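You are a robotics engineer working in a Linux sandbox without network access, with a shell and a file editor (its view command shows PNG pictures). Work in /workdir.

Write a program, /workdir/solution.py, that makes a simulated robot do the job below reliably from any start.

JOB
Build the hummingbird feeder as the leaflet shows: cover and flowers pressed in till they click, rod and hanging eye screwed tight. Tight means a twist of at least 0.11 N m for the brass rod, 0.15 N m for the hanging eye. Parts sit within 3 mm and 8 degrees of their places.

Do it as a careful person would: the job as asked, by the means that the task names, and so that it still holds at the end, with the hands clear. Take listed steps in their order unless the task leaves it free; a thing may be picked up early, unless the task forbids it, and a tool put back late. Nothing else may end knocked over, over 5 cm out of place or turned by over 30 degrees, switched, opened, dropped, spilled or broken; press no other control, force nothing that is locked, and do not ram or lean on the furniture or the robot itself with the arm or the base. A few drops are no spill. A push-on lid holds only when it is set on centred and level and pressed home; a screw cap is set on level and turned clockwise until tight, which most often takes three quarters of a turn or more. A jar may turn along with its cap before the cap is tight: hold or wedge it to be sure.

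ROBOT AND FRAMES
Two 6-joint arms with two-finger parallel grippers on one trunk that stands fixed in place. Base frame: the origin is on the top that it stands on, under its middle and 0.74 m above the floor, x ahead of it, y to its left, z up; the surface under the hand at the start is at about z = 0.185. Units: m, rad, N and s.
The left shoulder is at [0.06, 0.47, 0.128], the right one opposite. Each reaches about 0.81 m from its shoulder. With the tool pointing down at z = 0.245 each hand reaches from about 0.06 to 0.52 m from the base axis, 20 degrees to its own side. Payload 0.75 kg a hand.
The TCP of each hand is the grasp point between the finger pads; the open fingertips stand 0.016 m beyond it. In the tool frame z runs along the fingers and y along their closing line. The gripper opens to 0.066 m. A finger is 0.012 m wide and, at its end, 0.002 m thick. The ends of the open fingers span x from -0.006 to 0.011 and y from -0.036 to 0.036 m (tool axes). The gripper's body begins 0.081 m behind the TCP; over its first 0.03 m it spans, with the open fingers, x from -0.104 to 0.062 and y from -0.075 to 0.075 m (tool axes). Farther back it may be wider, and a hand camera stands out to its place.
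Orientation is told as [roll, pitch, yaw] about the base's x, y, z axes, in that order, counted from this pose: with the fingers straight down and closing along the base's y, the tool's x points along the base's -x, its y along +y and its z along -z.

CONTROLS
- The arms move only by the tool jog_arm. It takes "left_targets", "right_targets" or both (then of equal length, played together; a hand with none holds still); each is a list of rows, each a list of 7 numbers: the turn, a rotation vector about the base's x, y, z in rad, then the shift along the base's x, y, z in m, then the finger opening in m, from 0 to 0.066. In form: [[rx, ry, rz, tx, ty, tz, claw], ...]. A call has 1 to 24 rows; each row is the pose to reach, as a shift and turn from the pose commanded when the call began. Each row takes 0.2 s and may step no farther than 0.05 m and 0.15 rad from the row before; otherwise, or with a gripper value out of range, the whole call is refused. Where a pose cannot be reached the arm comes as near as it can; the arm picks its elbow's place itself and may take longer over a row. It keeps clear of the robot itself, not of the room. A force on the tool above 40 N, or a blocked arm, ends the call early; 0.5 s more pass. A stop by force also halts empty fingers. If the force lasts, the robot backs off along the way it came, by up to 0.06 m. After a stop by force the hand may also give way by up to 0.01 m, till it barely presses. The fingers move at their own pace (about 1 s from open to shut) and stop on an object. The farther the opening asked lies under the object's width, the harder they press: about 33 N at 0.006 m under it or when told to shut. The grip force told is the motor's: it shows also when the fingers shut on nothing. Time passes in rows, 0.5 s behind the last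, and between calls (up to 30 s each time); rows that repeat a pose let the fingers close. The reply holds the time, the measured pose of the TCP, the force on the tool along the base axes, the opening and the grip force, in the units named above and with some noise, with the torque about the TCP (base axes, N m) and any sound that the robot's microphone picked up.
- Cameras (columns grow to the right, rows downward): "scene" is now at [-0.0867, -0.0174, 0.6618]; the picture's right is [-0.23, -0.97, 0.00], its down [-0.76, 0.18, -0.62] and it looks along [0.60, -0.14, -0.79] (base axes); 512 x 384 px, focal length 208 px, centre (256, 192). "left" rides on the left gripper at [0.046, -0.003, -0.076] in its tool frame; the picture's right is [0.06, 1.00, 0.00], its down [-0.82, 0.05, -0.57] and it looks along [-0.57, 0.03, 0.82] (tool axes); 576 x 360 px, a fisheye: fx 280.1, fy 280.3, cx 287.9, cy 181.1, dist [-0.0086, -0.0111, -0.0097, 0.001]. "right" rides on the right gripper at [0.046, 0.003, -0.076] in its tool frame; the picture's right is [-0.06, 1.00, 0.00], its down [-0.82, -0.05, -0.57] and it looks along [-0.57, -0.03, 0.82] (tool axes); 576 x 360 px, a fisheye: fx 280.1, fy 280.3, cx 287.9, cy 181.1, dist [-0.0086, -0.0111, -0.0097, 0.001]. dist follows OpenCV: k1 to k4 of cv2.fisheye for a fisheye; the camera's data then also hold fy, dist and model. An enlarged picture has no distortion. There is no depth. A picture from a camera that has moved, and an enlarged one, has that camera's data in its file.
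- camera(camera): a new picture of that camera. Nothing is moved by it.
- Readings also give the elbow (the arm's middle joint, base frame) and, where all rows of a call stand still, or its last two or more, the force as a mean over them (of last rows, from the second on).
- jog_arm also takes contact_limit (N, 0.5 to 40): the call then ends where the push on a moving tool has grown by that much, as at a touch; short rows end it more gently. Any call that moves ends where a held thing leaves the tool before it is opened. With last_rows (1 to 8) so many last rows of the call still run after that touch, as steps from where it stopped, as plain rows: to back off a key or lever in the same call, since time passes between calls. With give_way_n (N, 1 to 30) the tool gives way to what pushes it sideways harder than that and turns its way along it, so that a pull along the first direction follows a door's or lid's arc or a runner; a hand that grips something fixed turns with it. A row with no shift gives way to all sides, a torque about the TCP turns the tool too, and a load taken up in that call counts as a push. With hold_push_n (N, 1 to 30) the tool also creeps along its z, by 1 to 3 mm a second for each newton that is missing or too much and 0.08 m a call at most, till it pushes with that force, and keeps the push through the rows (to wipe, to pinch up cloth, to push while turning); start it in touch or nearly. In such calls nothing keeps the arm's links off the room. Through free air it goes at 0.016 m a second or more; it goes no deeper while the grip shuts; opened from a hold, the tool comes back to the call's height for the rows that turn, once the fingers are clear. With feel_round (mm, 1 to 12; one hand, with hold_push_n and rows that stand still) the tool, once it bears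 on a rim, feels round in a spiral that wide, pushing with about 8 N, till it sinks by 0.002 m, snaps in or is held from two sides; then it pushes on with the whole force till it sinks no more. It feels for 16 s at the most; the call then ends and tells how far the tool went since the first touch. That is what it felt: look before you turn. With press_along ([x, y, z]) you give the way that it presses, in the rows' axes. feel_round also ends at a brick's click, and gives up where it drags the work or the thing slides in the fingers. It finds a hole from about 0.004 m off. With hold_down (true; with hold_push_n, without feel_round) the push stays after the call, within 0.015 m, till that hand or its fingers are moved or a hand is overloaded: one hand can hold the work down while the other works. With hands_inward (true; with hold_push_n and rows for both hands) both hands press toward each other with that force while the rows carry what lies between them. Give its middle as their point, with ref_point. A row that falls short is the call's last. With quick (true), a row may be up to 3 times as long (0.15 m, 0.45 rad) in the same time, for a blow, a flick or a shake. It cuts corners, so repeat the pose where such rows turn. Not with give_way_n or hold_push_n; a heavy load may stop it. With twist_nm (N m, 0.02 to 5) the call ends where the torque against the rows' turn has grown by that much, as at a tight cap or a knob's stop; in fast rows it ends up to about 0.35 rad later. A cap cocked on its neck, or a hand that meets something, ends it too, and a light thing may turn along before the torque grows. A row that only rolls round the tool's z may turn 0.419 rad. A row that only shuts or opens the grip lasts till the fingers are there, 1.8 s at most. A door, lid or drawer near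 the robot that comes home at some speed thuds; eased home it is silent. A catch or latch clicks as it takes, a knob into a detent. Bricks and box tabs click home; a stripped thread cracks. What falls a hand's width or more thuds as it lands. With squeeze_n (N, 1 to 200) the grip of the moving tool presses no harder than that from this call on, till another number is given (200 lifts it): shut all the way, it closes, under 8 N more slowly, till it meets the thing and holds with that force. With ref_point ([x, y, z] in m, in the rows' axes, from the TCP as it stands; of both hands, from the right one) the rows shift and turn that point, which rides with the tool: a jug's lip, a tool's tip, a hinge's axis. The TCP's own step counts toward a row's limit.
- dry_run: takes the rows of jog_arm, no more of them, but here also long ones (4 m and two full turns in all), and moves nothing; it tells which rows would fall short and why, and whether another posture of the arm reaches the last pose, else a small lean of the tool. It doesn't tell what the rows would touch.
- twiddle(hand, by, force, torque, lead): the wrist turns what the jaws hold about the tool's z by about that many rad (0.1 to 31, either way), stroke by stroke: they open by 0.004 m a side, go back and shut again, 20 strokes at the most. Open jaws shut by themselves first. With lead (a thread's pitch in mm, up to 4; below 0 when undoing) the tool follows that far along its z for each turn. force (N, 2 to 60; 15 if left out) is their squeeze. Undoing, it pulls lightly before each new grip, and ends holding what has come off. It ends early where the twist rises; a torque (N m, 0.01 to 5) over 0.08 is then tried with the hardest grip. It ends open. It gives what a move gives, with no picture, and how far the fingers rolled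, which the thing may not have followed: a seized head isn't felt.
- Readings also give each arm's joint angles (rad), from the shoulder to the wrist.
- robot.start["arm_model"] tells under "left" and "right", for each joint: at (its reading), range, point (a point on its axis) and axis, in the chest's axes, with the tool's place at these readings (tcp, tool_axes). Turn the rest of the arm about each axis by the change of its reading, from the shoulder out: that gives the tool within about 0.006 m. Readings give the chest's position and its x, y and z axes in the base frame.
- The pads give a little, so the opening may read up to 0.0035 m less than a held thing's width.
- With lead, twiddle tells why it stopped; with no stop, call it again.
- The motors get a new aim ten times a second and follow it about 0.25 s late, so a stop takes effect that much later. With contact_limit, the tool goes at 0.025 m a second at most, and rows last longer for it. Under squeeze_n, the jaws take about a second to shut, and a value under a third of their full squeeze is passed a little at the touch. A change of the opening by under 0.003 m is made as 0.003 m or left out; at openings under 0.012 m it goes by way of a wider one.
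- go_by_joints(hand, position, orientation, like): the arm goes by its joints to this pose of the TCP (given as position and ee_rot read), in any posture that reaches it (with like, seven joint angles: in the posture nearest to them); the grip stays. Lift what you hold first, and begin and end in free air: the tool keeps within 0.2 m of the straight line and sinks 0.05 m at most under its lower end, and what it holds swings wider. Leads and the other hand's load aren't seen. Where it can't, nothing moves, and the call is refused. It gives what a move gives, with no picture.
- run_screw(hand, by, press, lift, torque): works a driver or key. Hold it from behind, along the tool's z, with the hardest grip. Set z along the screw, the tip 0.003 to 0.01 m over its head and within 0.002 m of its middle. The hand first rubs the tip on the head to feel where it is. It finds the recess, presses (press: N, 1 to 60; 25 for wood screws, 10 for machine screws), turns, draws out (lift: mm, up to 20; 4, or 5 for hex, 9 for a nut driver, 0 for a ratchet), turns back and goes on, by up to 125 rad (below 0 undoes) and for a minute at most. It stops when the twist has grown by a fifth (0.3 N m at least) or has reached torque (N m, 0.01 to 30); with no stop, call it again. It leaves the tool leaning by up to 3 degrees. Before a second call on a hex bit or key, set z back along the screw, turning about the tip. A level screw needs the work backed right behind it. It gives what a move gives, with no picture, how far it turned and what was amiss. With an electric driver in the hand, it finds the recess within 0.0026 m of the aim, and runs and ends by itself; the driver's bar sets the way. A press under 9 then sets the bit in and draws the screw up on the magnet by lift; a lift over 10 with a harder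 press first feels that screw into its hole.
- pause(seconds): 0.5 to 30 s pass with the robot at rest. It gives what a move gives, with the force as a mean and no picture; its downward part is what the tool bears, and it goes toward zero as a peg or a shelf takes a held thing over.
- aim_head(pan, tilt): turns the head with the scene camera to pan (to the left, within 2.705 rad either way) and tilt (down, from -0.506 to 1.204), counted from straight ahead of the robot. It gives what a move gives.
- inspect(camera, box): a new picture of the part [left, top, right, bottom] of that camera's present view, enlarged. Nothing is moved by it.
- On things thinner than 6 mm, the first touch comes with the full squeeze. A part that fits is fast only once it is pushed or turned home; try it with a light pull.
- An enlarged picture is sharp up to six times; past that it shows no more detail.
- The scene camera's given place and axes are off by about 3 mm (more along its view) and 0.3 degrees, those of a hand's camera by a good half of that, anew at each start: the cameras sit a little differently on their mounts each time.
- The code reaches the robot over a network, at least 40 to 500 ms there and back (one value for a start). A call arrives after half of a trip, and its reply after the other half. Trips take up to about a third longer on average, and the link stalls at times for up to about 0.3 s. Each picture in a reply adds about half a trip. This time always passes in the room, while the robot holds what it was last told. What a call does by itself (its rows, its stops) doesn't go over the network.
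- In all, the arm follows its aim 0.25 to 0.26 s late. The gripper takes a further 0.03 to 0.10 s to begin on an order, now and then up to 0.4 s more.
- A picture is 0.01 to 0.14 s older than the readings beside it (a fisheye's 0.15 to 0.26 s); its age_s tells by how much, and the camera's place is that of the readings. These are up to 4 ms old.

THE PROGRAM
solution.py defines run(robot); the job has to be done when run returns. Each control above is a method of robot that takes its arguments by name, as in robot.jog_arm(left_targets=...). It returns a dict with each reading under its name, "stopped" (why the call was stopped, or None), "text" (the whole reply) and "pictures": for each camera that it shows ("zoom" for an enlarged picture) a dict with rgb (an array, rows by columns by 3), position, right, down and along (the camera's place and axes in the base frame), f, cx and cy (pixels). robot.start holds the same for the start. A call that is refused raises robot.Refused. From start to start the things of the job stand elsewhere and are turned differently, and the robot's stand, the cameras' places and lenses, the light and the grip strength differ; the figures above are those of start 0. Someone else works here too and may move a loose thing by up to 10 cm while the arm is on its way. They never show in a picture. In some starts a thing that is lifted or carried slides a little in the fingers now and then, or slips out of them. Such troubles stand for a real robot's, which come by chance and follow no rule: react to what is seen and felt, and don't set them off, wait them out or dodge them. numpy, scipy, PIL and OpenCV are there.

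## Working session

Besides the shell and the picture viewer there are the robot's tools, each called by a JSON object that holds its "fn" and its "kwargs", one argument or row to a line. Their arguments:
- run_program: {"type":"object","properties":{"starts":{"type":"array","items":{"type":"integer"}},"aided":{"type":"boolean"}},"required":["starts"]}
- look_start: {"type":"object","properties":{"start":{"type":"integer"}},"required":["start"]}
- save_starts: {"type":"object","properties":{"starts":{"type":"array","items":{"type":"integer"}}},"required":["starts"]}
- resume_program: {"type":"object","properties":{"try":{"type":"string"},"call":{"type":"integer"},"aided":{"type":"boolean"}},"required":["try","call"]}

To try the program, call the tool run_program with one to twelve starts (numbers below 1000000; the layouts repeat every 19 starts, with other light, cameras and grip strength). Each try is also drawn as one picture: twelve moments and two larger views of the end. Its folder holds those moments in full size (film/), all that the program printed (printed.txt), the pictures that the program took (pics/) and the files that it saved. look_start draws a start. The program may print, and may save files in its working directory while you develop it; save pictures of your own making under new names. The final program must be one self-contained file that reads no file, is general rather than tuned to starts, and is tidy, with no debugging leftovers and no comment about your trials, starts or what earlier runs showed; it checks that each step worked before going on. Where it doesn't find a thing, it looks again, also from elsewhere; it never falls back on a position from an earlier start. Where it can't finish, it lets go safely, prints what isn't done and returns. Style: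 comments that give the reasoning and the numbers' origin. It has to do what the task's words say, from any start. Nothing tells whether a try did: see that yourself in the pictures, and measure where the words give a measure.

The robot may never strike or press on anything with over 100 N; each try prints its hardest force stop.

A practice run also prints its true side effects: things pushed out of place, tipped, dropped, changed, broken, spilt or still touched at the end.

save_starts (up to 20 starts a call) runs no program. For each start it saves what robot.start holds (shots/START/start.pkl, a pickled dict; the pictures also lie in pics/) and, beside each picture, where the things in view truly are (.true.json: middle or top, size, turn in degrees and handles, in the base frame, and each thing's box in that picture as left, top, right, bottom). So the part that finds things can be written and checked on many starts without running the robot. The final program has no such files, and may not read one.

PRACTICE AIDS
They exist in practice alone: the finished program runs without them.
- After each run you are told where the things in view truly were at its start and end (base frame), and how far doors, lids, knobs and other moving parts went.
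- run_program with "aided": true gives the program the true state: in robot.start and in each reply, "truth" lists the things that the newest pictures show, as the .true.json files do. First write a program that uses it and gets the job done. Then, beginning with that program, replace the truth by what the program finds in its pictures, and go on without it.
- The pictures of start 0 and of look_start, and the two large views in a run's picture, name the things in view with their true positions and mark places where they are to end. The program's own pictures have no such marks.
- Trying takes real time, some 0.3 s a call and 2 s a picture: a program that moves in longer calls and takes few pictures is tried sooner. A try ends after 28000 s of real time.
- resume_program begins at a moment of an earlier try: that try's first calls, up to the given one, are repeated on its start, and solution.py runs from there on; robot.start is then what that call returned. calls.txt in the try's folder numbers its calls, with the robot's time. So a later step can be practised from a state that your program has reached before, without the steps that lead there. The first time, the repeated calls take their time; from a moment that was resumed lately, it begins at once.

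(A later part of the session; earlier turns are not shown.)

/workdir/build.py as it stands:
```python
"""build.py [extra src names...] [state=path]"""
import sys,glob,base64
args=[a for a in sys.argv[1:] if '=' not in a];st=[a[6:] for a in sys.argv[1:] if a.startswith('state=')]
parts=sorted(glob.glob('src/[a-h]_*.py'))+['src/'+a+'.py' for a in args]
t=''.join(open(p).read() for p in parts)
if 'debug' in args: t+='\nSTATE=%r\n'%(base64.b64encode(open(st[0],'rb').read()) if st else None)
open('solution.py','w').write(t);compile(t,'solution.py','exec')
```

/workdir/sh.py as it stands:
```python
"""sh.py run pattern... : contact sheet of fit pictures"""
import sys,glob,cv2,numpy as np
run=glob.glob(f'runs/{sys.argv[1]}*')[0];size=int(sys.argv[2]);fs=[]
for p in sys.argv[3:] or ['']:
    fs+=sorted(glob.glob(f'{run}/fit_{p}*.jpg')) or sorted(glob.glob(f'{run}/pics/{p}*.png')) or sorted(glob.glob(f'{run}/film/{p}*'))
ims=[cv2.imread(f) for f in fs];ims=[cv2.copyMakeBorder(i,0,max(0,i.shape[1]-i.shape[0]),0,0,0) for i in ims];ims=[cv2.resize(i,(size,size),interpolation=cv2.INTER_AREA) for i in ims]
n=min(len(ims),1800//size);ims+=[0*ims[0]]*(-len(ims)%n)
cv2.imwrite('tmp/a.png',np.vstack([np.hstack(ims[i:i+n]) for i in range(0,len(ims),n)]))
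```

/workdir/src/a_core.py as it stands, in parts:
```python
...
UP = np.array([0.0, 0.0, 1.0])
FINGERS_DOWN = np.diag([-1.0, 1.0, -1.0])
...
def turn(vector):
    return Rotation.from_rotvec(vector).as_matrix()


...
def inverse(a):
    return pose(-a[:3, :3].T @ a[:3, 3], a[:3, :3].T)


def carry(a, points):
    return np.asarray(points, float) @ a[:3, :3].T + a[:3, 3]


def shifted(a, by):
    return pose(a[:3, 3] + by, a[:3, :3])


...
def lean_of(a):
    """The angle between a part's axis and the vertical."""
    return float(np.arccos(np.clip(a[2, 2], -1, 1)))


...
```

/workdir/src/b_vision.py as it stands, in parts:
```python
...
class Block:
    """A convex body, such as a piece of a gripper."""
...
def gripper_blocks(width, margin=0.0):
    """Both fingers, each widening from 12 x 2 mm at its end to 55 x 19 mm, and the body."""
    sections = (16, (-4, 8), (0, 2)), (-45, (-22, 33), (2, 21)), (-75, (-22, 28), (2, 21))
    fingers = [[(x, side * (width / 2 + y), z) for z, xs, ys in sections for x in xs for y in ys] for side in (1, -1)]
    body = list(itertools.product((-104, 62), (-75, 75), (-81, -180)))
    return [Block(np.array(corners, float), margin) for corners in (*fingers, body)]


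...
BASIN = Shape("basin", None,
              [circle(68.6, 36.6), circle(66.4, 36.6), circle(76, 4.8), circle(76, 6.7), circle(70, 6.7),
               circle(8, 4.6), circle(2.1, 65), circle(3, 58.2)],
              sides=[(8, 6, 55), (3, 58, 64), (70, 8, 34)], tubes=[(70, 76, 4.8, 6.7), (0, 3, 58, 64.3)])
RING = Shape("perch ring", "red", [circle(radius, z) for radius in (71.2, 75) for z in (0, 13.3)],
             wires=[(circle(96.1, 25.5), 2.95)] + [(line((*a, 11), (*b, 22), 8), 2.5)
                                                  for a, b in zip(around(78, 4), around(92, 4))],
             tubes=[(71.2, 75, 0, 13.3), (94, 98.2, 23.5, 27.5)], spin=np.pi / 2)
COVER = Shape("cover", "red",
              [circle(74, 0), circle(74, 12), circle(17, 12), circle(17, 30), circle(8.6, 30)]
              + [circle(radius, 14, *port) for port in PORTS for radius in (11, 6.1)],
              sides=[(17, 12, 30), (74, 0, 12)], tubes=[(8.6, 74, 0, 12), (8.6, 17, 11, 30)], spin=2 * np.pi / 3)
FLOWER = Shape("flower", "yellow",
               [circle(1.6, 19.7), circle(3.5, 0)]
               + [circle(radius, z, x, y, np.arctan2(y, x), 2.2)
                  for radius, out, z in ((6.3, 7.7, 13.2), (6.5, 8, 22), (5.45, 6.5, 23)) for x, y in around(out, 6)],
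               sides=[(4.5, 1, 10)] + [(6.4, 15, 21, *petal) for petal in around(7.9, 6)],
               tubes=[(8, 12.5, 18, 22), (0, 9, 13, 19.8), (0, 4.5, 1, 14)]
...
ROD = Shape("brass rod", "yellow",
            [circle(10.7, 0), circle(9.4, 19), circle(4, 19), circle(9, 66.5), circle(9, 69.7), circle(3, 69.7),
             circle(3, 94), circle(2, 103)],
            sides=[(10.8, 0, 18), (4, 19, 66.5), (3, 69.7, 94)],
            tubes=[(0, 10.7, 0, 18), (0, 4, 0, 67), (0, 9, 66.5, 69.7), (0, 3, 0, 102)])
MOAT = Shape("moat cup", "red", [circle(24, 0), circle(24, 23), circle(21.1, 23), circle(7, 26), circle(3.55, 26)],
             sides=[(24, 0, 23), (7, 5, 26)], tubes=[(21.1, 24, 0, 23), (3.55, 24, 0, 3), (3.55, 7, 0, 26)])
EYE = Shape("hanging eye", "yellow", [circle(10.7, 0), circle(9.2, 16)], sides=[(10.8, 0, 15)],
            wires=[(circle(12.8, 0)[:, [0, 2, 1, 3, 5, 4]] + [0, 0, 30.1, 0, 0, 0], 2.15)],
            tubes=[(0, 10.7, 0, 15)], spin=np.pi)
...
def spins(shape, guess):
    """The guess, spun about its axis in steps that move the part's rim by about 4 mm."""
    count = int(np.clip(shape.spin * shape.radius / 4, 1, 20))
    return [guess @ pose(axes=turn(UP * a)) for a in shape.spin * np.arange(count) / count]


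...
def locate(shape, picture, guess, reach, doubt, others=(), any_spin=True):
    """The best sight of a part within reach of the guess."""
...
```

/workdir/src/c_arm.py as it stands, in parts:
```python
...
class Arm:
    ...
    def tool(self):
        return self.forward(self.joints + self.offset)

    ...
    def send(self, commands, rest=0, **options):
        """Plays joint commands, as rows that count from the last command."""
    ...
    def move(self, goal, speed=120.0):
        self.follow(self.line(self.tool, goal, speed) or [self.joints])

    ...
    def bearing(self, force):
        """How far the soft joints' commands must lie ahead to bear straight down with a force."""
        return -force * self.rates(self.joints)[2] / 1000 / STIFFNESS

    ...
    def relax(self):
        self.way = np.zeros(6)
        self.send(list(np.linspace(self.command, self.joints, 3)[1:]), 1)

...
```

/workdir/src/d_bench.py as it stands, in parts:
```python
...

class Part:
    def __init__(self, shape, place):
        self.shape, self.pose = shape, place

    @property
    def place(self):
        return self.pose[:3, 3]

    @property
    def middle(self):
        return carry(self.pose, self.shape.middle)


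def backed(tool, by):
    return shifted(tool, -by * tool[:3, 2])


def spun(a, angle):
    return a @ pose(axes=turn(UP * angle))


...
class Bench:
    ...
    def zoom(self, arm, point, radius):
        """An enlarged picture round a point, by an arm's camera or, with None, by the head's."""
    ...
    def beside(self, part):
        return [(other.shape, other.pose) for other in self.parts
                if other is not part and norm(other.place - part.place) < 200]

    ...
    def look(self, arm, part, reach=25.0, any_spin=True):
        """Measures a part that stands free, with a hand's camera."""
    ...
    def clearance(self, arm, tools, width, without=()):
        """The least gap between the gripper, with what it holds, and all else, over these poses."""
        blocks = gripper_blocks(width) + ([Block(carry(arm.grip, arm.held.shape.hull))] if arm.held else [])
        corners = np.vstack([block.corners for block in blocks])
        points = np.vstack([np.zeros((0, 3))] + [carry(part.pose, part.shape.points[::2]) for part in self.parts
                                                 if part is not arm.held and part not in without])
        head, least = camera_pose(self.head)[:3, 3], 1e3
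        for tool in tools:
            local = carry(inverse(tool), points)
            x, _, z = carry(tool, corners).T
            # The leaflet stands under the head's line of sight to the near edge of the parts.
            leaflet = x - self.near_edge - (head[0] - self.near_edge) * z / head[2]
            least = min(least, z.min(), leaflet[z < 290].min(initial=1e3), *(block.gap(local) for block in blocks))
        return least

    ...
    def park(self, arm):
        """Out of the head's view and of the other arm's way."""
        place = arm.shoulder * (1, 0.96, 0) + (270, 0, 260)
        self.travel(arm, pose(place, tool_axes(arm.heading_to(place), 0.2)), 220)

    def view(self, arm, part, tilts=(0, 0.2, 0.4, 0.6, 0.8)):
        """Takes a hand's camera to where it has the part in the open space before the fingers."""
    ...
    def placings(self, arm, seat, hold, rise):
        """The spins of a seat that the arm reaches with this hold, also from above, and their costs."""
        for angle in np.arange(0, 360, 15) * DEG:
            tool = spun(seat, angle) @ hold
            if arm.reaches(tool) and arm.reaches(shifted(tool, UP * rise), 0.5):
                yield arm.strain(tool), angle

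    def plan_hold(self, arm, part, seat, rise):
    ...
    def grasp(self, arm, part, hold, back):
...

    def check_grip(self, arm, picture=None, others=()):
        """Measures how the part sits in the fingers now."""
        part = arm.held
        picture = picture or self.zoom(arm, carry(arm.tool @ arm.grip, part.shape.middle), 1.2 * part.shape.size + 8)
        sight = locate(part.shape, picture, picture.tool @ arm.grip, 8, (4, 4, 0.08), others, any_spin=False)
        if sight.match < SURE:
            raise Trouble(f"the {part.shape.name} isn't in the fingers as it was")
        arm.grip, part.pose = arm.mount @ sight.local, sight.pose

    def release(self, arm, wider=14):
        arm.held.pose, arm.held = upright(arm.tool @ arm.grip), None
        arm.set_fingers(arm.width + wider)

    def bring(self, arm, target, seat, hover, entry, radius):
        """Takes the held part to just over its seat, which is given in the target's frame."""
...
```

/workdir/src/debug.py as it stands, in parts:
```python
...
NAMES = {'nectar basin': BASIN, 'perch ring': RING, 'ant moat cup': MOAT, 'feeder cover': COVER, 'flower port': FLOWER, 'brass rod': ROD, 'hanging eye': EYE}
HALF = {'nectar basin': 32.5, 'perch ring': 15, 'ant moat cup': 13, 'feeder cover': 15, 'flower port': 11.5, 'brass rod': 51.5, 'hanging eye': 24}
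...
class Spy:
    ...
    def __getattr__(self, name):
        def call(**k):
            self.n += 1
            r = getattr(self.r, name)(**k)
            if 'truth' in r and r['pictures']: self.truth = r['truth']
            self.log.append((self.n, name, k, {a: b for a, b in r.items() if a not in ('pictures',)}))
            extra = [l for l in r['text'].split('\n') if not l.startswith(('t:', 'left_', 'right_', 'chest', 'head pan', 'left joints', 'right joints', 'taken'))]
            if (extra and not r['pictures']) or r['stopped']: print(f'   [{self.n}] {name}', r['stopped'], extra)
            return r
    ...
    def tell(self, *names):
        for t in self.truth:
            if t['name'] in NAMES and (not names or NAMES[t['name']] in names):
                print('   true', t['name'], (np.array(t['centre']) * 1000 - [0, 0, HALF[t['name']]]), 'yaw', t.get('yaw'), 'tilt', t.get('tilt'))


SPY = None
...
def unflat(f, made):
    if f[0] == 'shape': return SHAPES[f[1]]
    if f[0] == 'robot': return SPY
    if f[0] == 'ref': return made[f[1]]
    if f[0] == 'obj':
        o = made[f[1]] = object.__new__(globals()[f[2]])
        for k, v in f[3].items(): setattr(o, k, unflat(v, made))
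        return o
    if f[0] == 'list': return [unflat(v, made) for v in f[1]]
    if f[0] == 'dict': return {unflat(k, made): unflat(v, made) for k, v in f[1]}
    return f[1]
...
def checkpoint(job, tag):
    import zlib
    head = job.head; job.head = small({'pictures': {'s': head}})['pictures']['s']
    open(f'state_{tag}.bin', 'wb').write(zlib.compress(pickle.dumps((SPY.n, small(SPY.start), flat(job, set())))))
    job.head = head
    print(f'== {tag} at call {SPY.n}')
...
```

View /workdir/start0/pics/000_scene.png

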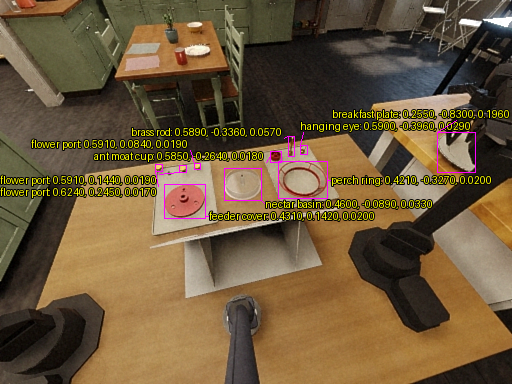

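```bash
cd /workdir && cat > tmp/lay.py <<'E'
import json,glob,numpy as np
for s in sorted(int(p.split('/')[1]) for p in glob.glob('shots/*')):
    t=json.load(open(glob.glob(f'shots/{s}/pics/*scene.true.json')[0]))['things']
    d={}
    for x in t: d.setdefault(x['name'].split()[-1] if x['name']!='ant moat cup' else 'moat',[]).append((round(x['centre'][0]*1000),round(x['centre'][1]*1000),round(x['yaw'])))
    g=lambda k:d.get(k,[None])[0]
    r=lambda p,y:round(np.hypot(p[0]-60,p[1]-y)) if p else None
    print(s,'basin',g('basin'),'ring',g('ring'),'cover',g('cover'),'mid',(g('ring')[1]+g('cover')[1])//2 if g('ring') and g('cover') else None,'r:',r(g('basin'),470),r(g('basin'),-470),'moat',r(g('moat'),-470),'rod',r(g('rod'),-470),'eye',r(g('eye'),-470),'fl',[(p[:2],r(p,470)) for p in d.get('port',[])])
E
python3 tmp/lay.py; cat dev.py
```

```text
0 basin (460, -89, -67) ring (421, -327, 91) cover (431, 142, 90) mid -93 r: 687 552 moat 564 rod 546 eye 535 fl [((591, 84), 656), ((591, 144), 623), ((624, 245), 607)]
1 basin (478, 47, 71) ring (408, -211, 91) cover (427, 292, 86) mid 40 r: 595 665 moat 605 rod 574 eye 550 fl [((582, 222), 578), ((586, 282), 559), ((493, 394), 440)]
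2 basin (465, 37, 128) ring (432, -251, 91) cover (436, 292, 85) mid 20 r: 593 649 moat 606 rod 579 eye 561 fl [((590, 219), 586), ((595, 278), 568), ((625, 351), 577)]
3 basin (569, 5, -111) ring (418, -283, 88) cover (451, 237, 89) mid -23 r: 689 696 moat 578 rod 552 eye 534 fl [((610, 176), 624), ((611, 236), 599), ((550, 406), 494)]
4 basin (172, 9, -4) ring (18, -215, 91) cover (27, 245, 91) mid 15 r: 474 492 moat 342 rod 278 eye 227 fl [((188, 188), 310), ((187, 248), 256), ((214, 341), 201)]
import pickle,cv2,numpy as np,glob,time,solution as s
from solution import *
np.set_printoptions(linewidth=200,suppress=True,precision=2)
NAMES={'nectar basin':BASIN,'perch ring':RING,'ant moat cup':MOAT,'feeder cover':COVER,'flower port':FLOWER,'brass rod':ROD,'hanging eye':EYE}
HALF={'nectar basin':32.5,'perch ring':15,'ant moat cup':13,'feeder cover':15,'flower port':11.5,'brass rod':51.5,'hanging eye':24}
def true_pose(t):
    return pose(np.array(t['centre'])*1000-[0,0,HALF[t['name']]],turn(UP*t['yaw']*DEG))
def survey_logs():
    for p in sorted(glob.glob('runs/01[01]_start*/log.pkl')):
        L=pickle.load(open(p,'rb'));T={}
        for o in L:
            for t in o['truth']:
                if t['name'] in NAMES:T[(t['name'],tuple(t['centre']))]=t
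        yield int(p.split('start')[1].split('/')[0]),[Picture(o['pictures']['zoom'],None,[]) for o in L[1:]],list(T.values())
def draw(sights,size=480):
    pic=sights[0].picture;im=cv2.resize(pic.rgb[...,::-1],(size,size),interpolation=cv2.INTER_CUBIC);k=size/pic.rgb.shape[0]
    for si in sights:
        p,u,n=pic.outline(si.shape,si.local,pic.screens)
        ok=pic.holds(u);u,n=u[ok],n[ok]
        if not len(u): continue
        o=pic.edge_offsets(u,n,2)
        for a,b in zip(u,o): cv2.circle(im,tuple((((a+.5)*k-.5)*16).astype(int)),14,(0,255,0) if abs(b)<1 else (255,0,0),-1,cv2.LINE_AA,4)
    return np.ascontiguousarray(im[::-1,::-1] if pic.arm else im)
def sheet(ims,n,name='tmp/a.png'):
    ims=list(ims)+[0*ims[0]]*(-len(ims)%n)
    cv2.imwrite(name,np.vstack([np.hstack(ims[i:i+n]) for i in range(0,len(ims),n)]))
def pic_of(d):
    p=object.__new__(Picture);p.rgb=cv2.imdecode(d['jpg'],1);p.arm=None;p.focal=d['focal'];p.centre=d['centre'];p.given=d['camera'];p.fields={}
    p.smooth=cv2.GaussianBlur(p.rgb.astype(np.float32),(0,0),0.8);p.screens=[]
    for f,m in d['screens']:
        b=object.__new__(Block);b.faces=f;p.screens.append((b,m))
    return p
SHAPES={x.name:x for x in NAMES.values()}
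def sights(run):
    for f in sorted(glob.glob(f'runs/{run}*/log.pkl')):
        for e in pickle.load(open(f,'rb')):
            if e[1]=='sight': e[3]['run']=f.split('/')[1];yield e[0],SHAPES[e[2]],e[3]
def vote(S,rs,zs):
    V=np.zeros((len(zs),len(rs)));a=np.arange(48)*2*np.pi/48
    for si in S:
        p=si.picture;R,Z,A=np.meshgrid(rs,zs,a);X=np.stack([R*np.cos(A),R*np.sin(A),Z],-1).reshape(-1,3);T=np.stack([-np.sin(A),np.cos(A),0*A],-1).reshape(-1,3)
        u=p.pixels(carry(si.local,X));t=unit(p.pixels(carry(si.local,X+.05*T))-u);n=np.c_[-t[:,1],t[:,0]]
        g=lambda o:cv2.remap(p.smooth,(u+o*n).astype('f').reshape(-1,48*len(rs),2),None,cv2.INTER_LINEAR,borderMode=cv2.BORDER_REPLICATE).reshape(-1,3)
        m=np.linalg.norm(g(.5)-g(-.5),axis=1);V+=(m/(m+6)).reshape(len(zs),len(rs),48).mean(2)
    return V/len(S)
def peaks(V,rs,zs,n=8):
    V=V.astype('f');k=np.argwhere(V>=cv2.dilate(V,np.ones((5,5))));k=sorted(k,key=lambda i:-V[tuple(i)])[:n]
    return ' '.join('(r%.1f z%.1f %.2f)'%(rs[j],zs[i],V[i,j]) for i,j in k)Traceback (most recent call last):
  File "/workdir/tmp/lay.py", line 5, in <module>
    for x in t: d.setdefault(x['name'].split()[-1] if x['name']!='ant moat cup' else 'moat',[]).append((round(x['centre'][0]*1000),round(x['centre'][1]*1000),round(x['yaw'])))
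                                                                                                                                                                    ~^^^^^^^
KeyError: 'yaw'
```

```bash
cd /workdir && sed -i "s/x\['yaw'\]/x.get('yaw',0)/" tmp/lay.py && python3 tmp/lay.py | tail -12; python3 - <<'E'
import cv2,numpy as np,glob
ims=[cv2.imread(glob.glob(f'runs/010_start{s}/pics/*scene.png')[-1]) for s in (1,3,4,5,6,8)]
ims=[cv2.resize(i[60:340,70:442],None,fx=1.6,fy=1.6,interpolation=cv2.INTER_CUBIC) for i in ims]
cv2.imwrite('tmp/a.png',np.vstack([np.hstack(ims[:3]),np.hstack(ims[3:])]))
E
```

```text
5 basin (489, -14, 44) ring (427, -270, 86) cover (425, 240, 90) mid -15 r: 647 626 moat 591 rod 561 eye 542 fl [((585, 181), 599), ((585, 241), 573), ((517, 389), 464)]
6 basin (532, -8, 102) ring (415, -245, 90) cover (422, 240, 91) mid -3 r: 672 660 moat 592 rod 564 eye 544 fl [((583, 184), 596), ((582, 244), 569), ((574, 340), 530)]
7 basin (499, 63, -95) ring (429, -225, 88) cover (445, 304, 89) mid 39 r: 599 691 moat 614 rod 583 eye 559 fl [((604, 243), 589), ((605, 303), 570), ((575, 394), 521)]
8 basin (498, -35, -171) ring (420, -270, 91) cover (435, 245, 90) mid -13 r: 668 617 moat 586 rod 562 eye 545 fl [((595, 185), 606), ((595, 245), 580), ((524, 387), 471)]
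9 basin (564, 14, -180) ring (410, -254, 89) cover (432, 267, 93) mid 6 r: 680 699 moat 584 rod 556 eye 536 fl [((595, 216), 592), ((592, 276), 566), ((586, 403), 530)]
10 basin (466, 3, -72) ring (421, -247, 83) cover (441, 305, 90) mid 29 r: 619 623 moat 594 rod 559 eye 535 fl [((601, 246), 586), ((601, 306), 565), ((620, 369), 569)]
11 basin (572, -97, -11) ring (421, -345, 92) cover (422, 202, 88) mid -72 r: 764 633 moat 557 rod 542 eye 534 fl [((580, 137), 617), ((582, 197), 589), ((577, 289), 548)]
12 basin (468, 4, 79) ring (414, -249, 89) cover (434, 258, 89) mid 4 r: 619 625 moat 590 rod 562 eye 541 fl [((592, 194), 599), ((593, 254), 575), ((538, 352), 492)]
13 basin (474, -35, 106) ring (444, -293, 92) cover (431, 253, 88) mid -20 r: 653 601 moat 598 rod 578 eye 565 fl [((589, 188), 599), ((591, 248), 576), ((539, 339), 497)]
14 basin (518, -29, -31) ring (435, -292, 93) cover (420, 258, 90) mid -17 r: 677 636 moat 590 rod 572 eye 559 fl [((580, 198), 587), ((580, 258), 562), ((523, 330), 484)]
15 basin (518, -47, -76) ring (425, -317, 99) cover (433, 203, 93) mid -57 r: 691 623 moat 571 rod 559 eye 553 fl [((596, 151), 624), ((593, 211), 593)]
18 basin (476, 61, 12) ring (418, -220, 86) cover (425, 293, 92) mid 36 r: 583 675 moat 605 rod 572 eye 547 fl [((587, 237), 576), ((585, 297), 553), ((544, 374), 493)]
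```

View /workdir/tmp/a.png

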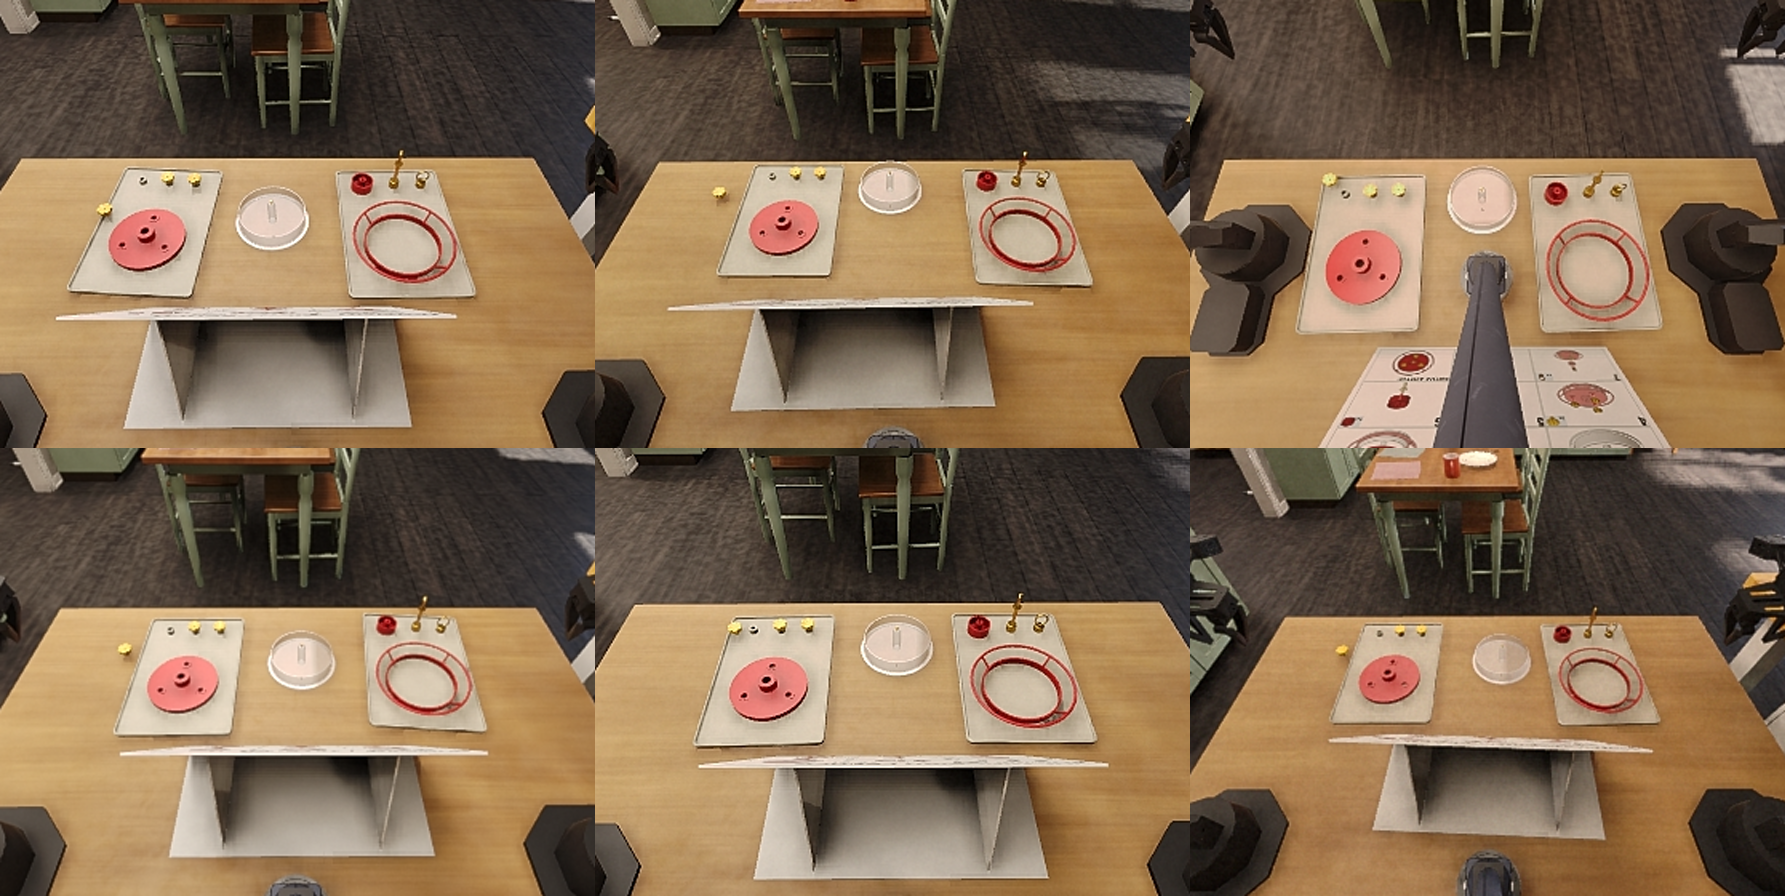

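```bash
cd /workdir && python3 - <<'E'
import re
p='src/d_bench.py';t=open(p).read()
t=t.replace('''class Part:
    def __init__(self, shape, place):
        self.shape, self.pose = shape, place

''','''class Part:
    """A part stands by itself, or rides on a base and is then placed in that one's frame."""

    def __init__(self, shape, place):
        self.shape, self.base, self.local = shape, None, place

    @property
    def pose(self):
        return self.base.pose @ self.local if self.base else self.local

    @pose.setter
    def pose(self, place):
        self.local = inverse(self.base.pose) @ place if self.base else place

    def ride(self, base):
        place, self.base = self.pose, base
        self.pose = place

''')
t=t.replace('''        blocks = gripper_blocks(width) + ([Block(carry(arm.grip, arm.held.shape.hull))] if arm.held else [])
''','''        load = [part for part in self.parts if arm.held and arm.held in (part, part.base)]
        blocks = gripper_blocks(width) + [Block(carry(arm.grip @ inverse(arm.held.pose) @ part.pose, part.shape.hull))
                                          for part in load]
''').replace("if part is not arm.held and part not in without])","if part not in load and part not in without])")
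open(p,'w').write(t)
p='src/debug.py';t=open(p).read()
t=t.replace("        for k, v in f[3].items(): setattr(o, k, unflat(v, made))","        if f[2] == 'Part': o.base = None\n        for k, v in f[3].items(): setattr(o, k, unflat(v, made))")
open(p,'w').write(t)
E
cat > src/t5.py <<'E'

def state(a,tag=''):
    print('  ',tag,'foot',(a.tool@a.grip)[:3,3],'F',a.force,'T',(a.torque*100).round(),'w',round(a.width,1),'t',a.reply['t'])
def test(B):
    R,L=B.right,B.left;cover=B.part(COVER)
    B.parts+=[Part(BASIN,shifted(cover.pose,-UP*28)),Part(RING,shifted(cover.pose,-UP*21))]
    for p in B.parts:
        if p.shape in(BASIN,RING,FLOWER): p.ride(cover)
    B.park(L)
    B.view(R,cover);B.look(R,cover);B.look(R,cover,5);SPY.tell(COVER)
    seat=pose((421,-327,cover.place[2]+5))
    hold=B.plan_hold(R,cover,seat,30);print('tilt',np.degrees(lean_of(hold@pose(axes=FINGERS_DOWN))))
    B.grasp(R,cover,hold,30);state(R,'grasped')
    R.move(shifted(R.tool,UP*35),50);B.check_grip(R);state(R,'up')
    c,a=min(B.placings(R,seat,inverse(R.grip),30));seat=spun(seat,a)
    R.move(shifted(seat,UP*30)@inverse(R.grip),120);B.check_grip(R);state(R,'over');SPY.tell(COVER)
    R.move(shifted(seat,-UP*3)@inverse(R.grip),30);state(R,'down');R.relax()
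    B.release(R);R.move(shifted(R.tool,UP*40),60);B.look(R,cover,8,False);SPY.tell(COVER)
    for s in (MOAT,ROD,EYE):
        p=B.part(s);B.view(R,p);B.look(R,p);B.look(R,p,5);SPY.tell(s)
    checkpoint(B,'ontray')
E
python3 build.py debug t5 state=runs/017_start0/state_flower2.bin
```

```text
(no output)
```

{"fn": "resume_program", "kwargs": {
  "try": "runs/017_start0",
  "call": 163,
  "aided": true
}}

```text
start 0: the program crashed; ended at 273 s after 16 calls; force stops 0; side effects: hum cover is still touched; picture: runs/018_start0/film.png
truly, at the start (base frame, m): nectar basin middle [0.46, -0.089, 0.033], turned -67.0 degrees; perch ring middle [0.421, -0.327, 0.02], turned 91.0 degrees; ant moat cup middle [0.585, -0.264, 0.018], turned 91.0 degrees; feeder cover middle [0.431, 0.142, 0.02], turned 90.0 degrees; flower port middle [0.591, 0.084, 0.019], turned 90.0 degrees; flower port middle [0.591, 0.144, 0.019], turned 90.0 degrees; flower port middle [0.624, 0.245, 0.017], turned -80.0 degrees; brass rod middle [0.589, -0.336, 0.057], turned 91.0 degrees; hanging eye middle [0.59, -0.396, 0.029], turned 91.0 degrees; breakfast plate middle [0.255, -0.83, 0.196], turned 180.0 degrees; berry bowl middle [0.295, -1.035, 0.208], turned 180.0 degrees
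truly, at the end (base frame, m): nectar basin middle [0.401, -0.059, 0.059], turned -68.0 degrees; perch ring middle [0.401, -0.059, 0.048], turned 121.0 degrees; ant moat cup middle [0.585, -0.264, 0.018], turned 91.0 degrees; feeder cover middle [0.401, -0.059, 0.07], turned 60.0 degrees; flower port middle [0.443, -0.083, 0.07], turned 105.0 degrees; flower port middle [0.401, -0.011, 0.07], turned 105.0 degrees; flower port middle [0.36, -0.083, 0.071], turned -91.0 degrees; brass rod middle [0.589, -0.336, 0.057], turned 91.0 degrees; hanging eye middle [0.59, -0.396, 0.029], turned 91.0 degrees; feeder leaflet middle [0.18, -0.06, 0.133], turned 90.0 degrees; flower tray middle [0.471, 0.143, 0.009], turned 90.0 degrees; perch tray middle [0.471, -0.326, 0.007], turned 91.0 degrees
 [166] look cover by right m0.73 s0.43 at [396.3 -59.8  29.4] moved [-4.5 -4.2 -1.8] [  0.1  -0.2 115.4]
 [167] look cover by right m0.78 s0.40 at [396.5 -60.1  29.2] moved [ 0.2 -0.1 -0.1] [ 0.  -0.1 -0.2]
   true feeder cover [401. -59.  28.] yaw 60.0 tilt 0
tilt 0.0
 [169] look cover by right m0.91 s0.38 at [396.5 -60.2  27.8] moved [-0.  -0.  -1.3] [-0.1 -0.2 -0.8]
   grasped foot [396.9 -61.   27.7] F [-7.8 -8.7  1.1] T [ -6. -24.  -7.] w 32.3 t 270.9
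 [179] check_grip cover by right m0.57 s0.51 at [397.  -60.2  55.4] moved [-0.4 -0.2  0.8] [ 0.2 -0.   0.6]
Traceback (most recent call last):
  File "solution.py", line 993, in run
    test(restore(robot))
    ~~~~^^^^^^^^^^^^^^^^
  File "solution.py", line 1009, in test
    R.move(shifted(R.tool,UP*35),50);B.check_grip(R);state(R,'up')
                                     ~~~~~~~~~~~~^^^
  File "solution.py", line 877, in check_grip
    raise Trouble(f"the {part.shape.name} isn't in the fingers as it was")
<run_path>.Trouble: the cover isn't in the fingers as it was
```

```bash
cd /workdir && python3 - <<'E'
p='src/b_vision.py';t=open(p).read()
t=t.replace('''    return [guess @ pose(axes=turn(UP * a)) for a in shape.spin * np.arange(count) / count]''','''    return [guess @ pose(axes=turn(UP * a)) for a in shape.spin * (np.arange(count) - count // 2) / count]''')
open(p,'w').write(t)
p='src/d_bench.py';t=open(p).read()
t=t.replace('''    def check_grip(self, arm, picture=None, others=()):''','''    def check_grip(self, arm, picture=None):''')
t=t.replace('''        sight = locate(part.shape, picture, picture.tool @ arm.grip, 8, (4, 4, 0.08), others, any_spin=False)''','''        part.pose = picture.tool @ arm.grip
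        sight = locate(part.shape, picture, part.pose, 8, (4, 4, 0.08), self.beside(part), any_spin=False)''')
open(p,'w').write(t)
E
python3 build.py debug t5 state=runs/017_start0/state_flower2.bin
```

```text
(no output)
```

{"fn": "resume_program", "kwargs": {
  "try": "runs/017_start0",
  "call": 163,
  "aided": true
}}

```text
start 0: the program ran to its end; ended at 297 s after 33 calls; force stops 0; side effects: none; picture: runs/019_start0/film.png
truly, at the start (base frame, m): nectar basin middle [0.46, -0.089, 0.033], turned -67.0 degrees; perch ring middle [0.421, -0.327, 0.02], turned 91.0 degrees; ant moat cup middle [0.585, -0.264, 0.018], turned 91.0 degrees; feeder cover middle [0.431, 0.142, 0.02], turned 90.0 degrees; flower port middle [0.591, 0.084, 0.019], turned 90.0 degrees; flower port middle [0.591, 0.144, 0.019], turned 90.0 degrees; flower port middle [0.624, 0.245, 0.017], turned -80.0 degrees; brass rod middle [0.589, -0.336, 0.057], turned 91.0 degrees; hanging eye middle [0.59, -0.396, 0.029], turned 91.0 degrees; breakfast plate middle [0.255, -0.83, 0.196], turned 180.0 degrees; berry bowl middle [0.295, -1.035, 0.208], turned 180.0 degrees
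truly, at the end (base frame, m): nectar basin middle [0.423, -0.328, 0.038], turned -79.0 degrees; perch ring middle [0.423, -0.327, 0.026], turned 109.0 degrees; ant moat cup middle [0.585, -0.264, 0.018], turned 91.0 degrees; feeder cover middle [0.423, -0.328, 0.048], turned 48.0 degrees; flower port middle [0.459, -0.36, 0.049], turned 93.0 degrees; flower port middle [0.433, -0.281, 0.049], turned 93.0 degrees; flower port middle [0.377, -0.342, 0.049], turned -103.0 degrees; brass rod middle [0.589, -0.336, 0.057], turned 91.0 degrees; hanging eye middle [0.59, -0.396, 0.029], turned 91.0 degrees; perch tray middle [0.471, -0.326, 0.007], turned 91.0 degrees; flower tray middle [0.471, 0.143, 0.009], turned 90.0 degrees
 [166] look cover by right m0.69 s0.43 at [396.2 -59.7  29.4] moved [-4.6 -4.  -1.8] [ 0.2  0.1 -3.3]
 [167] look cover by right m0.65 s0.39 at [396.1 -59.8  29.5] moved [-0.2  0.   0.2] [0.2 0.2 1.8]
   true feeder cover [401. -59.  28.] yaw 60.0 tilt 0
tilt 0.0
 [169] look cover by right m0.97 s0.36 at [396.7 -60.3  28.4] moved [ 0.5 -0.4 -1.1] [-0.1 -0.2 -0. ]
   grasped foot [397.2 -60.8  28.3] F [-3.8 -4.   2.3] T [-16. -28.  -2.] w 31.8 t 272.2
 [180] check_grip cover by right m0.93 s0.29 at [395.9 -62.8  56.3] moved [-0.6 -1.   0.3] [ 0.3 -0.4  0. ]
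   up foot [395.9 -62.8  56.3] F [ -1.   -1.1 -11.9] T [ 30. -29.   3.] w 31.6 t 274.0
 [182] check_grip cover by right m0.93 s0.29 at [ 420.7 -323.6   76.1] moved [ 0. -0. -0.] [0. 0. 0.]
   over foot [ 420.7 -323.6   76.1] F [16.5  7.  -3.7] T [-2. 33. -3.] w 31.6 t 278.0
   true feeder cover [ 423. -323.   76.] yaw 48.0 tilt 1
   down foot [ 419.6 -329.2   33.5] F [ 3.6  0.5 10.7] T [-5. 59. 13.] w 31.6 t 281.2
 [187] look cover by right m0.97 s0.44 at [ 420.5 -328.7   33.7] moved [ 0.8  0.4 -0. ] [ 0.   0.1 -0. ]
   true feeder cover [ 423. -328.   33.] yaw 48.0 tilt 0
 [189] look moat cup by right m0.96 s0.85 at [ 581.4 -264.2    4.6] moved [-11.6   7.    2.6] [-0.1 -0.  -0. ]
 [190] look moat cup by right m0.96 s0.85 at [ 581.4 -264.2    4.7] moved [0.  0.  0.1] [-0.1 -0.  -0. ]
   true ant moat cup [ 585. -264.    5.] yaw 91.0 tilt 0
 [192] look brass rod by right m0.77 s1.00 at [ 586.1 -335.5    4.7] moved [-10.1   8.4   1.1] [-0.2 -0.2 -0. ]
 [193] look brass rod by right m0.76 s1.00 at [ 586.3 -335.5    4.3] moved [ 0.2 -0.  -0.4] [-0.4  0.3 -0. ]
   true brass rod [ 589.  -336.     5.5] yaw 91.0 tilt 0
 [195] look hanging eye by right m0.82 s0.97 at [ 585.5 -396.1    5.2] moved [-10.9   8.3   1.5] [0.1 0.7 2.7]
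 [196] look hanging eye by right m0.85 s0.97 at [ 585.1 -396.     5.4] moved [-0.4  0.1  0.2] [-0.   0.7 -0. ]
   true hanging eye [ 590. -396.    5.] yaw 91.0 tilt 0
== ontray at call 196
```

```bash
cd /workdir && python3 sh.py 019 560 166 169 187 190 193 196
```

```text
(no output)
```

View /workdir/tmp/a.png

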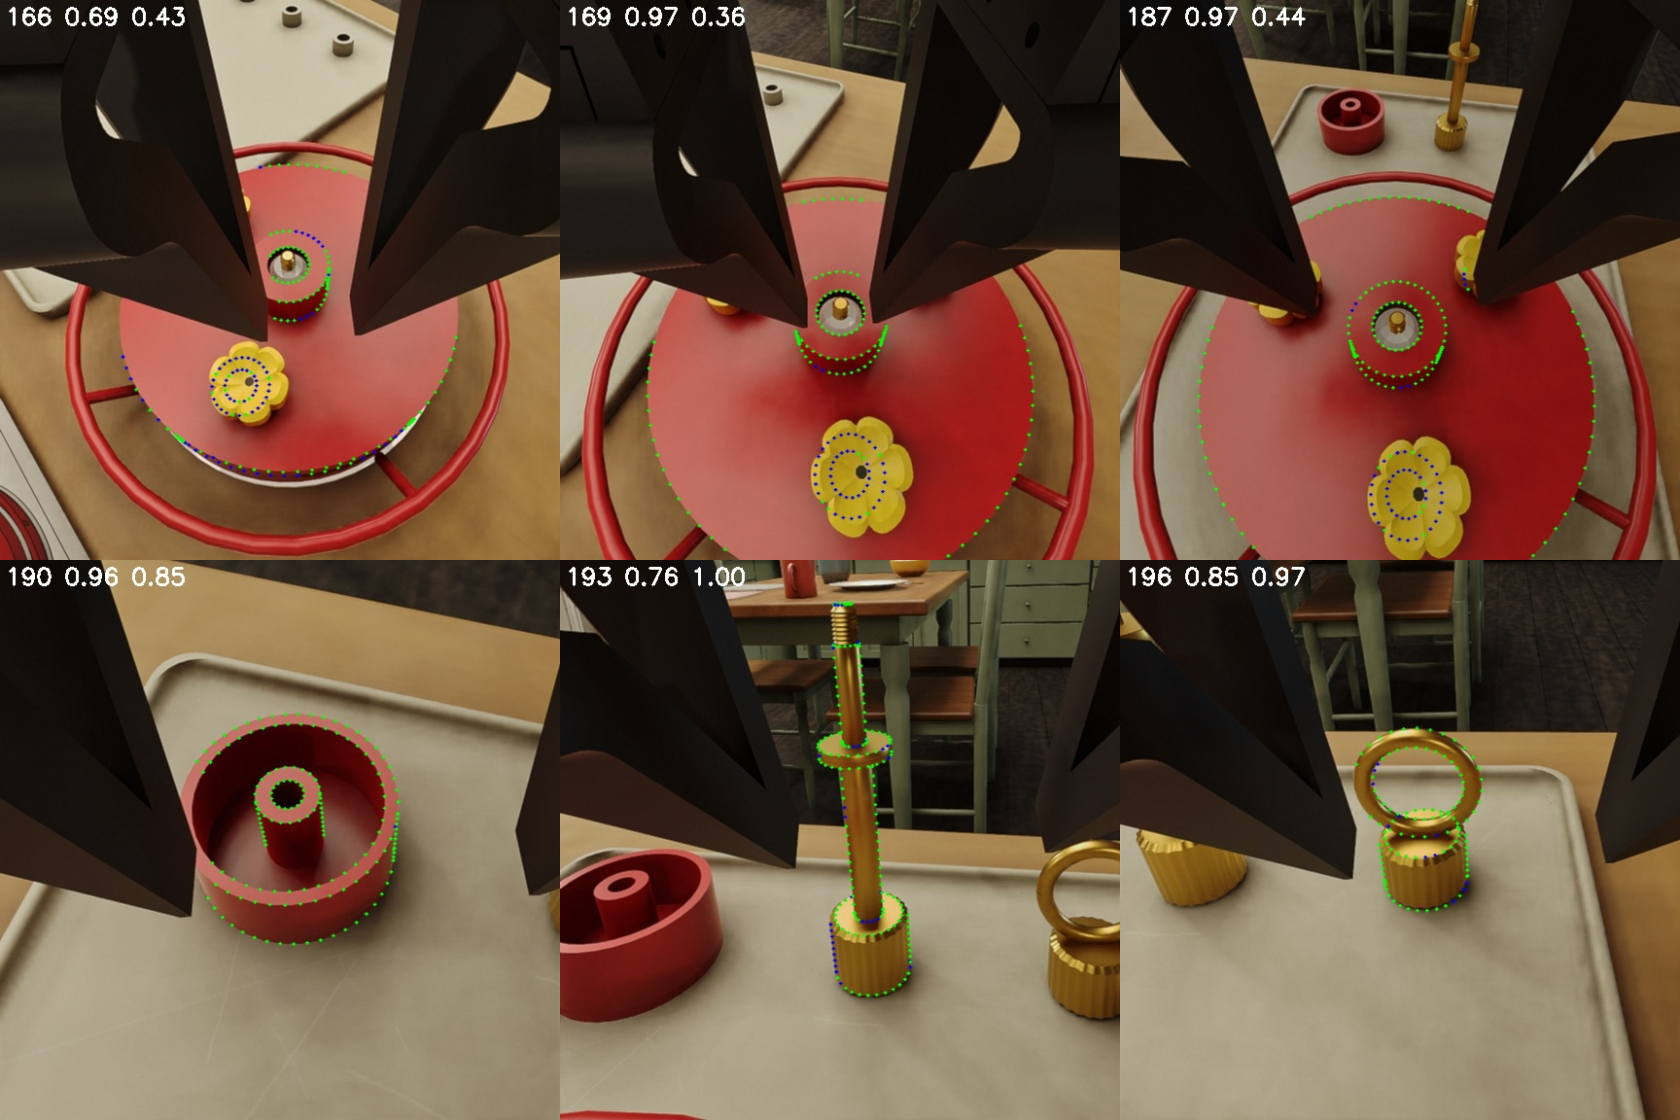

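```bash
cd /workdir
python3 - <<'E'
import pickle
L=pickle.load(open('runs/019_start0/log.pkl','rb'))
for e in L:
    if e[1]!='sight' and 178<=e[0]<=187: print(e[0],e[1],[(t['centre'],t.get('yaw')) for t in e[3].get('truth',[]) if 'cover' in t['name']])
print([e for e in L if e[0]==184][0][3]['text'])
E
```

```text
178 jog_arm [([0.401, -0.06, 0.043], 60.0)]
179 jog_arm [([0.4, -0.062, 0.07], 60.0)]
180 inspect [([0.4, -0.062, 0.071], 60.0)]
181 jog_arm [([0.423, -0.322, 0.091], 48.0)]
182 inspect [([0.423, -0.323, 0.091], 48.0)]
183 jog_arm [([0.423, -0.328, 0.048], 48.0)]
184 jog_arm [([0.423, -0.328, 0.048], 48.0)]
185 jog_arm [([0.423, -0.328, 0.048], 48.0)]
186 jog_arm [([0.423, -0.328, 0.048], 48.0)]
187 inspect [([0.423, -0.328, 0.048], 48.0)]
t: 282.5
left_position: [0.3251, 0.4454, 0.2831]
left_ee_rot: [-0.051, -0.208, -0.063]
left_contact_force: [3.6, -1.2, 0.2]
left_ft_torque: [0.04, -0.02, 0.04]
left_gripper_width: 0.0413
left_grasp_force: 0.1
left_joint angles: [0.054, -0.428, 0.0, 1.822, 0.052, 1.541, -0.01]
left_elbow: [-0.0099, 0.474, 0.426]
right_position: [0.4218, -0.3264, 0.066]
right_ee_rot: [0.058, 0.002, 0.222]
right_contact_force: [-1.8, -2.1, -2.9]
right_ft_torque: [0.21, -0.18, -0.02]
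right_gripper_width: 0.0316
right_grasp_force: 33.5
right_joint angles: [0.347, 0.222, 0.0, 1.843, 0.066, 1.073, 0.094]
right_elbow: [0.177, -0.428, 0.4081]
right joints allow a turn about the tool's z of: [2.967, -3.142]
chest position: [0.0, -0.0001, 0.1281]
chest axes: [[1.0, 0.0, 0.0], [0.0, 1.0, 0.0], [0.0, 0.0, 1.0]]
head pan, tilt: [0.0, 0.838]
```

```bash
cd /workdir && sed -i "s/if 'truth' in r and r\['pictures'\]: self.truth = r\['truth'\]/if 'truth' in r: self.truth = r['truth']/" src/debug.py && cat >> src/debug.py <<'E'
def tr(shape):
    for t in SPY.truth:
        if NAMES.get(t['name']) is shape: return ' '.join('%.0f' % v for v in np.array(t['centre']) * 1000 - [0, 0, HALF[t['name']]]) + ' y%s t%s' % (t.get('yaw'), t.get('tilt'))
def state(a, tag='', *shapes):
    print('  ', SPY.n, tag, (a.tool @ a.grip)[:3, 3], 'F', a.force.round(), 'Tz', round(a.torque[2], 2), 'roll %.3f' % a.joints[5], 'w', round(a.width, 1), *('| %s' % tr(s) for s in shapes))
E
cat > src/t6.py <<'E'

def test(B):
    R,L=B.right,B.left;cover=B.part(COVER);rod=B.part(ROD)
    seat=pose((0,0,30))
    hold=B.plan_hold(R,rod,cover.pose@seat,30);print('tilt',np.degrees(lean_of(hold@pose(axes=FINGERS_DOWN))))
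    B.grasp(R,rod,hold,25);state(R,'grasped',ROD)
    R.move(shifted(R.tool,UP*25),50);B.check_grip(R);state(R,'up',ROD);print(inverse(R.grip).round(2))
    goal=B.bring(R,cover,seat,32,11,50);state(R,'entry',ROD,COVER)
    B.zoom(R,carry(cover.pose,(0,0,40)),30)
    checkpoint(B,'entry')
    for z in (8,6,4,2):
        R.move(goal(z),20);state(R,z,ROD,COVER)
    base=R.command
    R.send([R.command+R.bearing(4)],2);state(R,'bear',ROD,COVER)
    checkpoint(B,'rest')
    for i in range(9):
        R.send([R.command+np.eye(6)[5]*0.3],1);state(R,'turn',ROD,COVER)
    B.zoom(R,carry(cover.pose,(0,0,40)),30)
    checkpoint(B,'turned')
E
python3 build.py debug t6 state=runs/019_start0/state_ontray.bin
```

```text
(no output)
```

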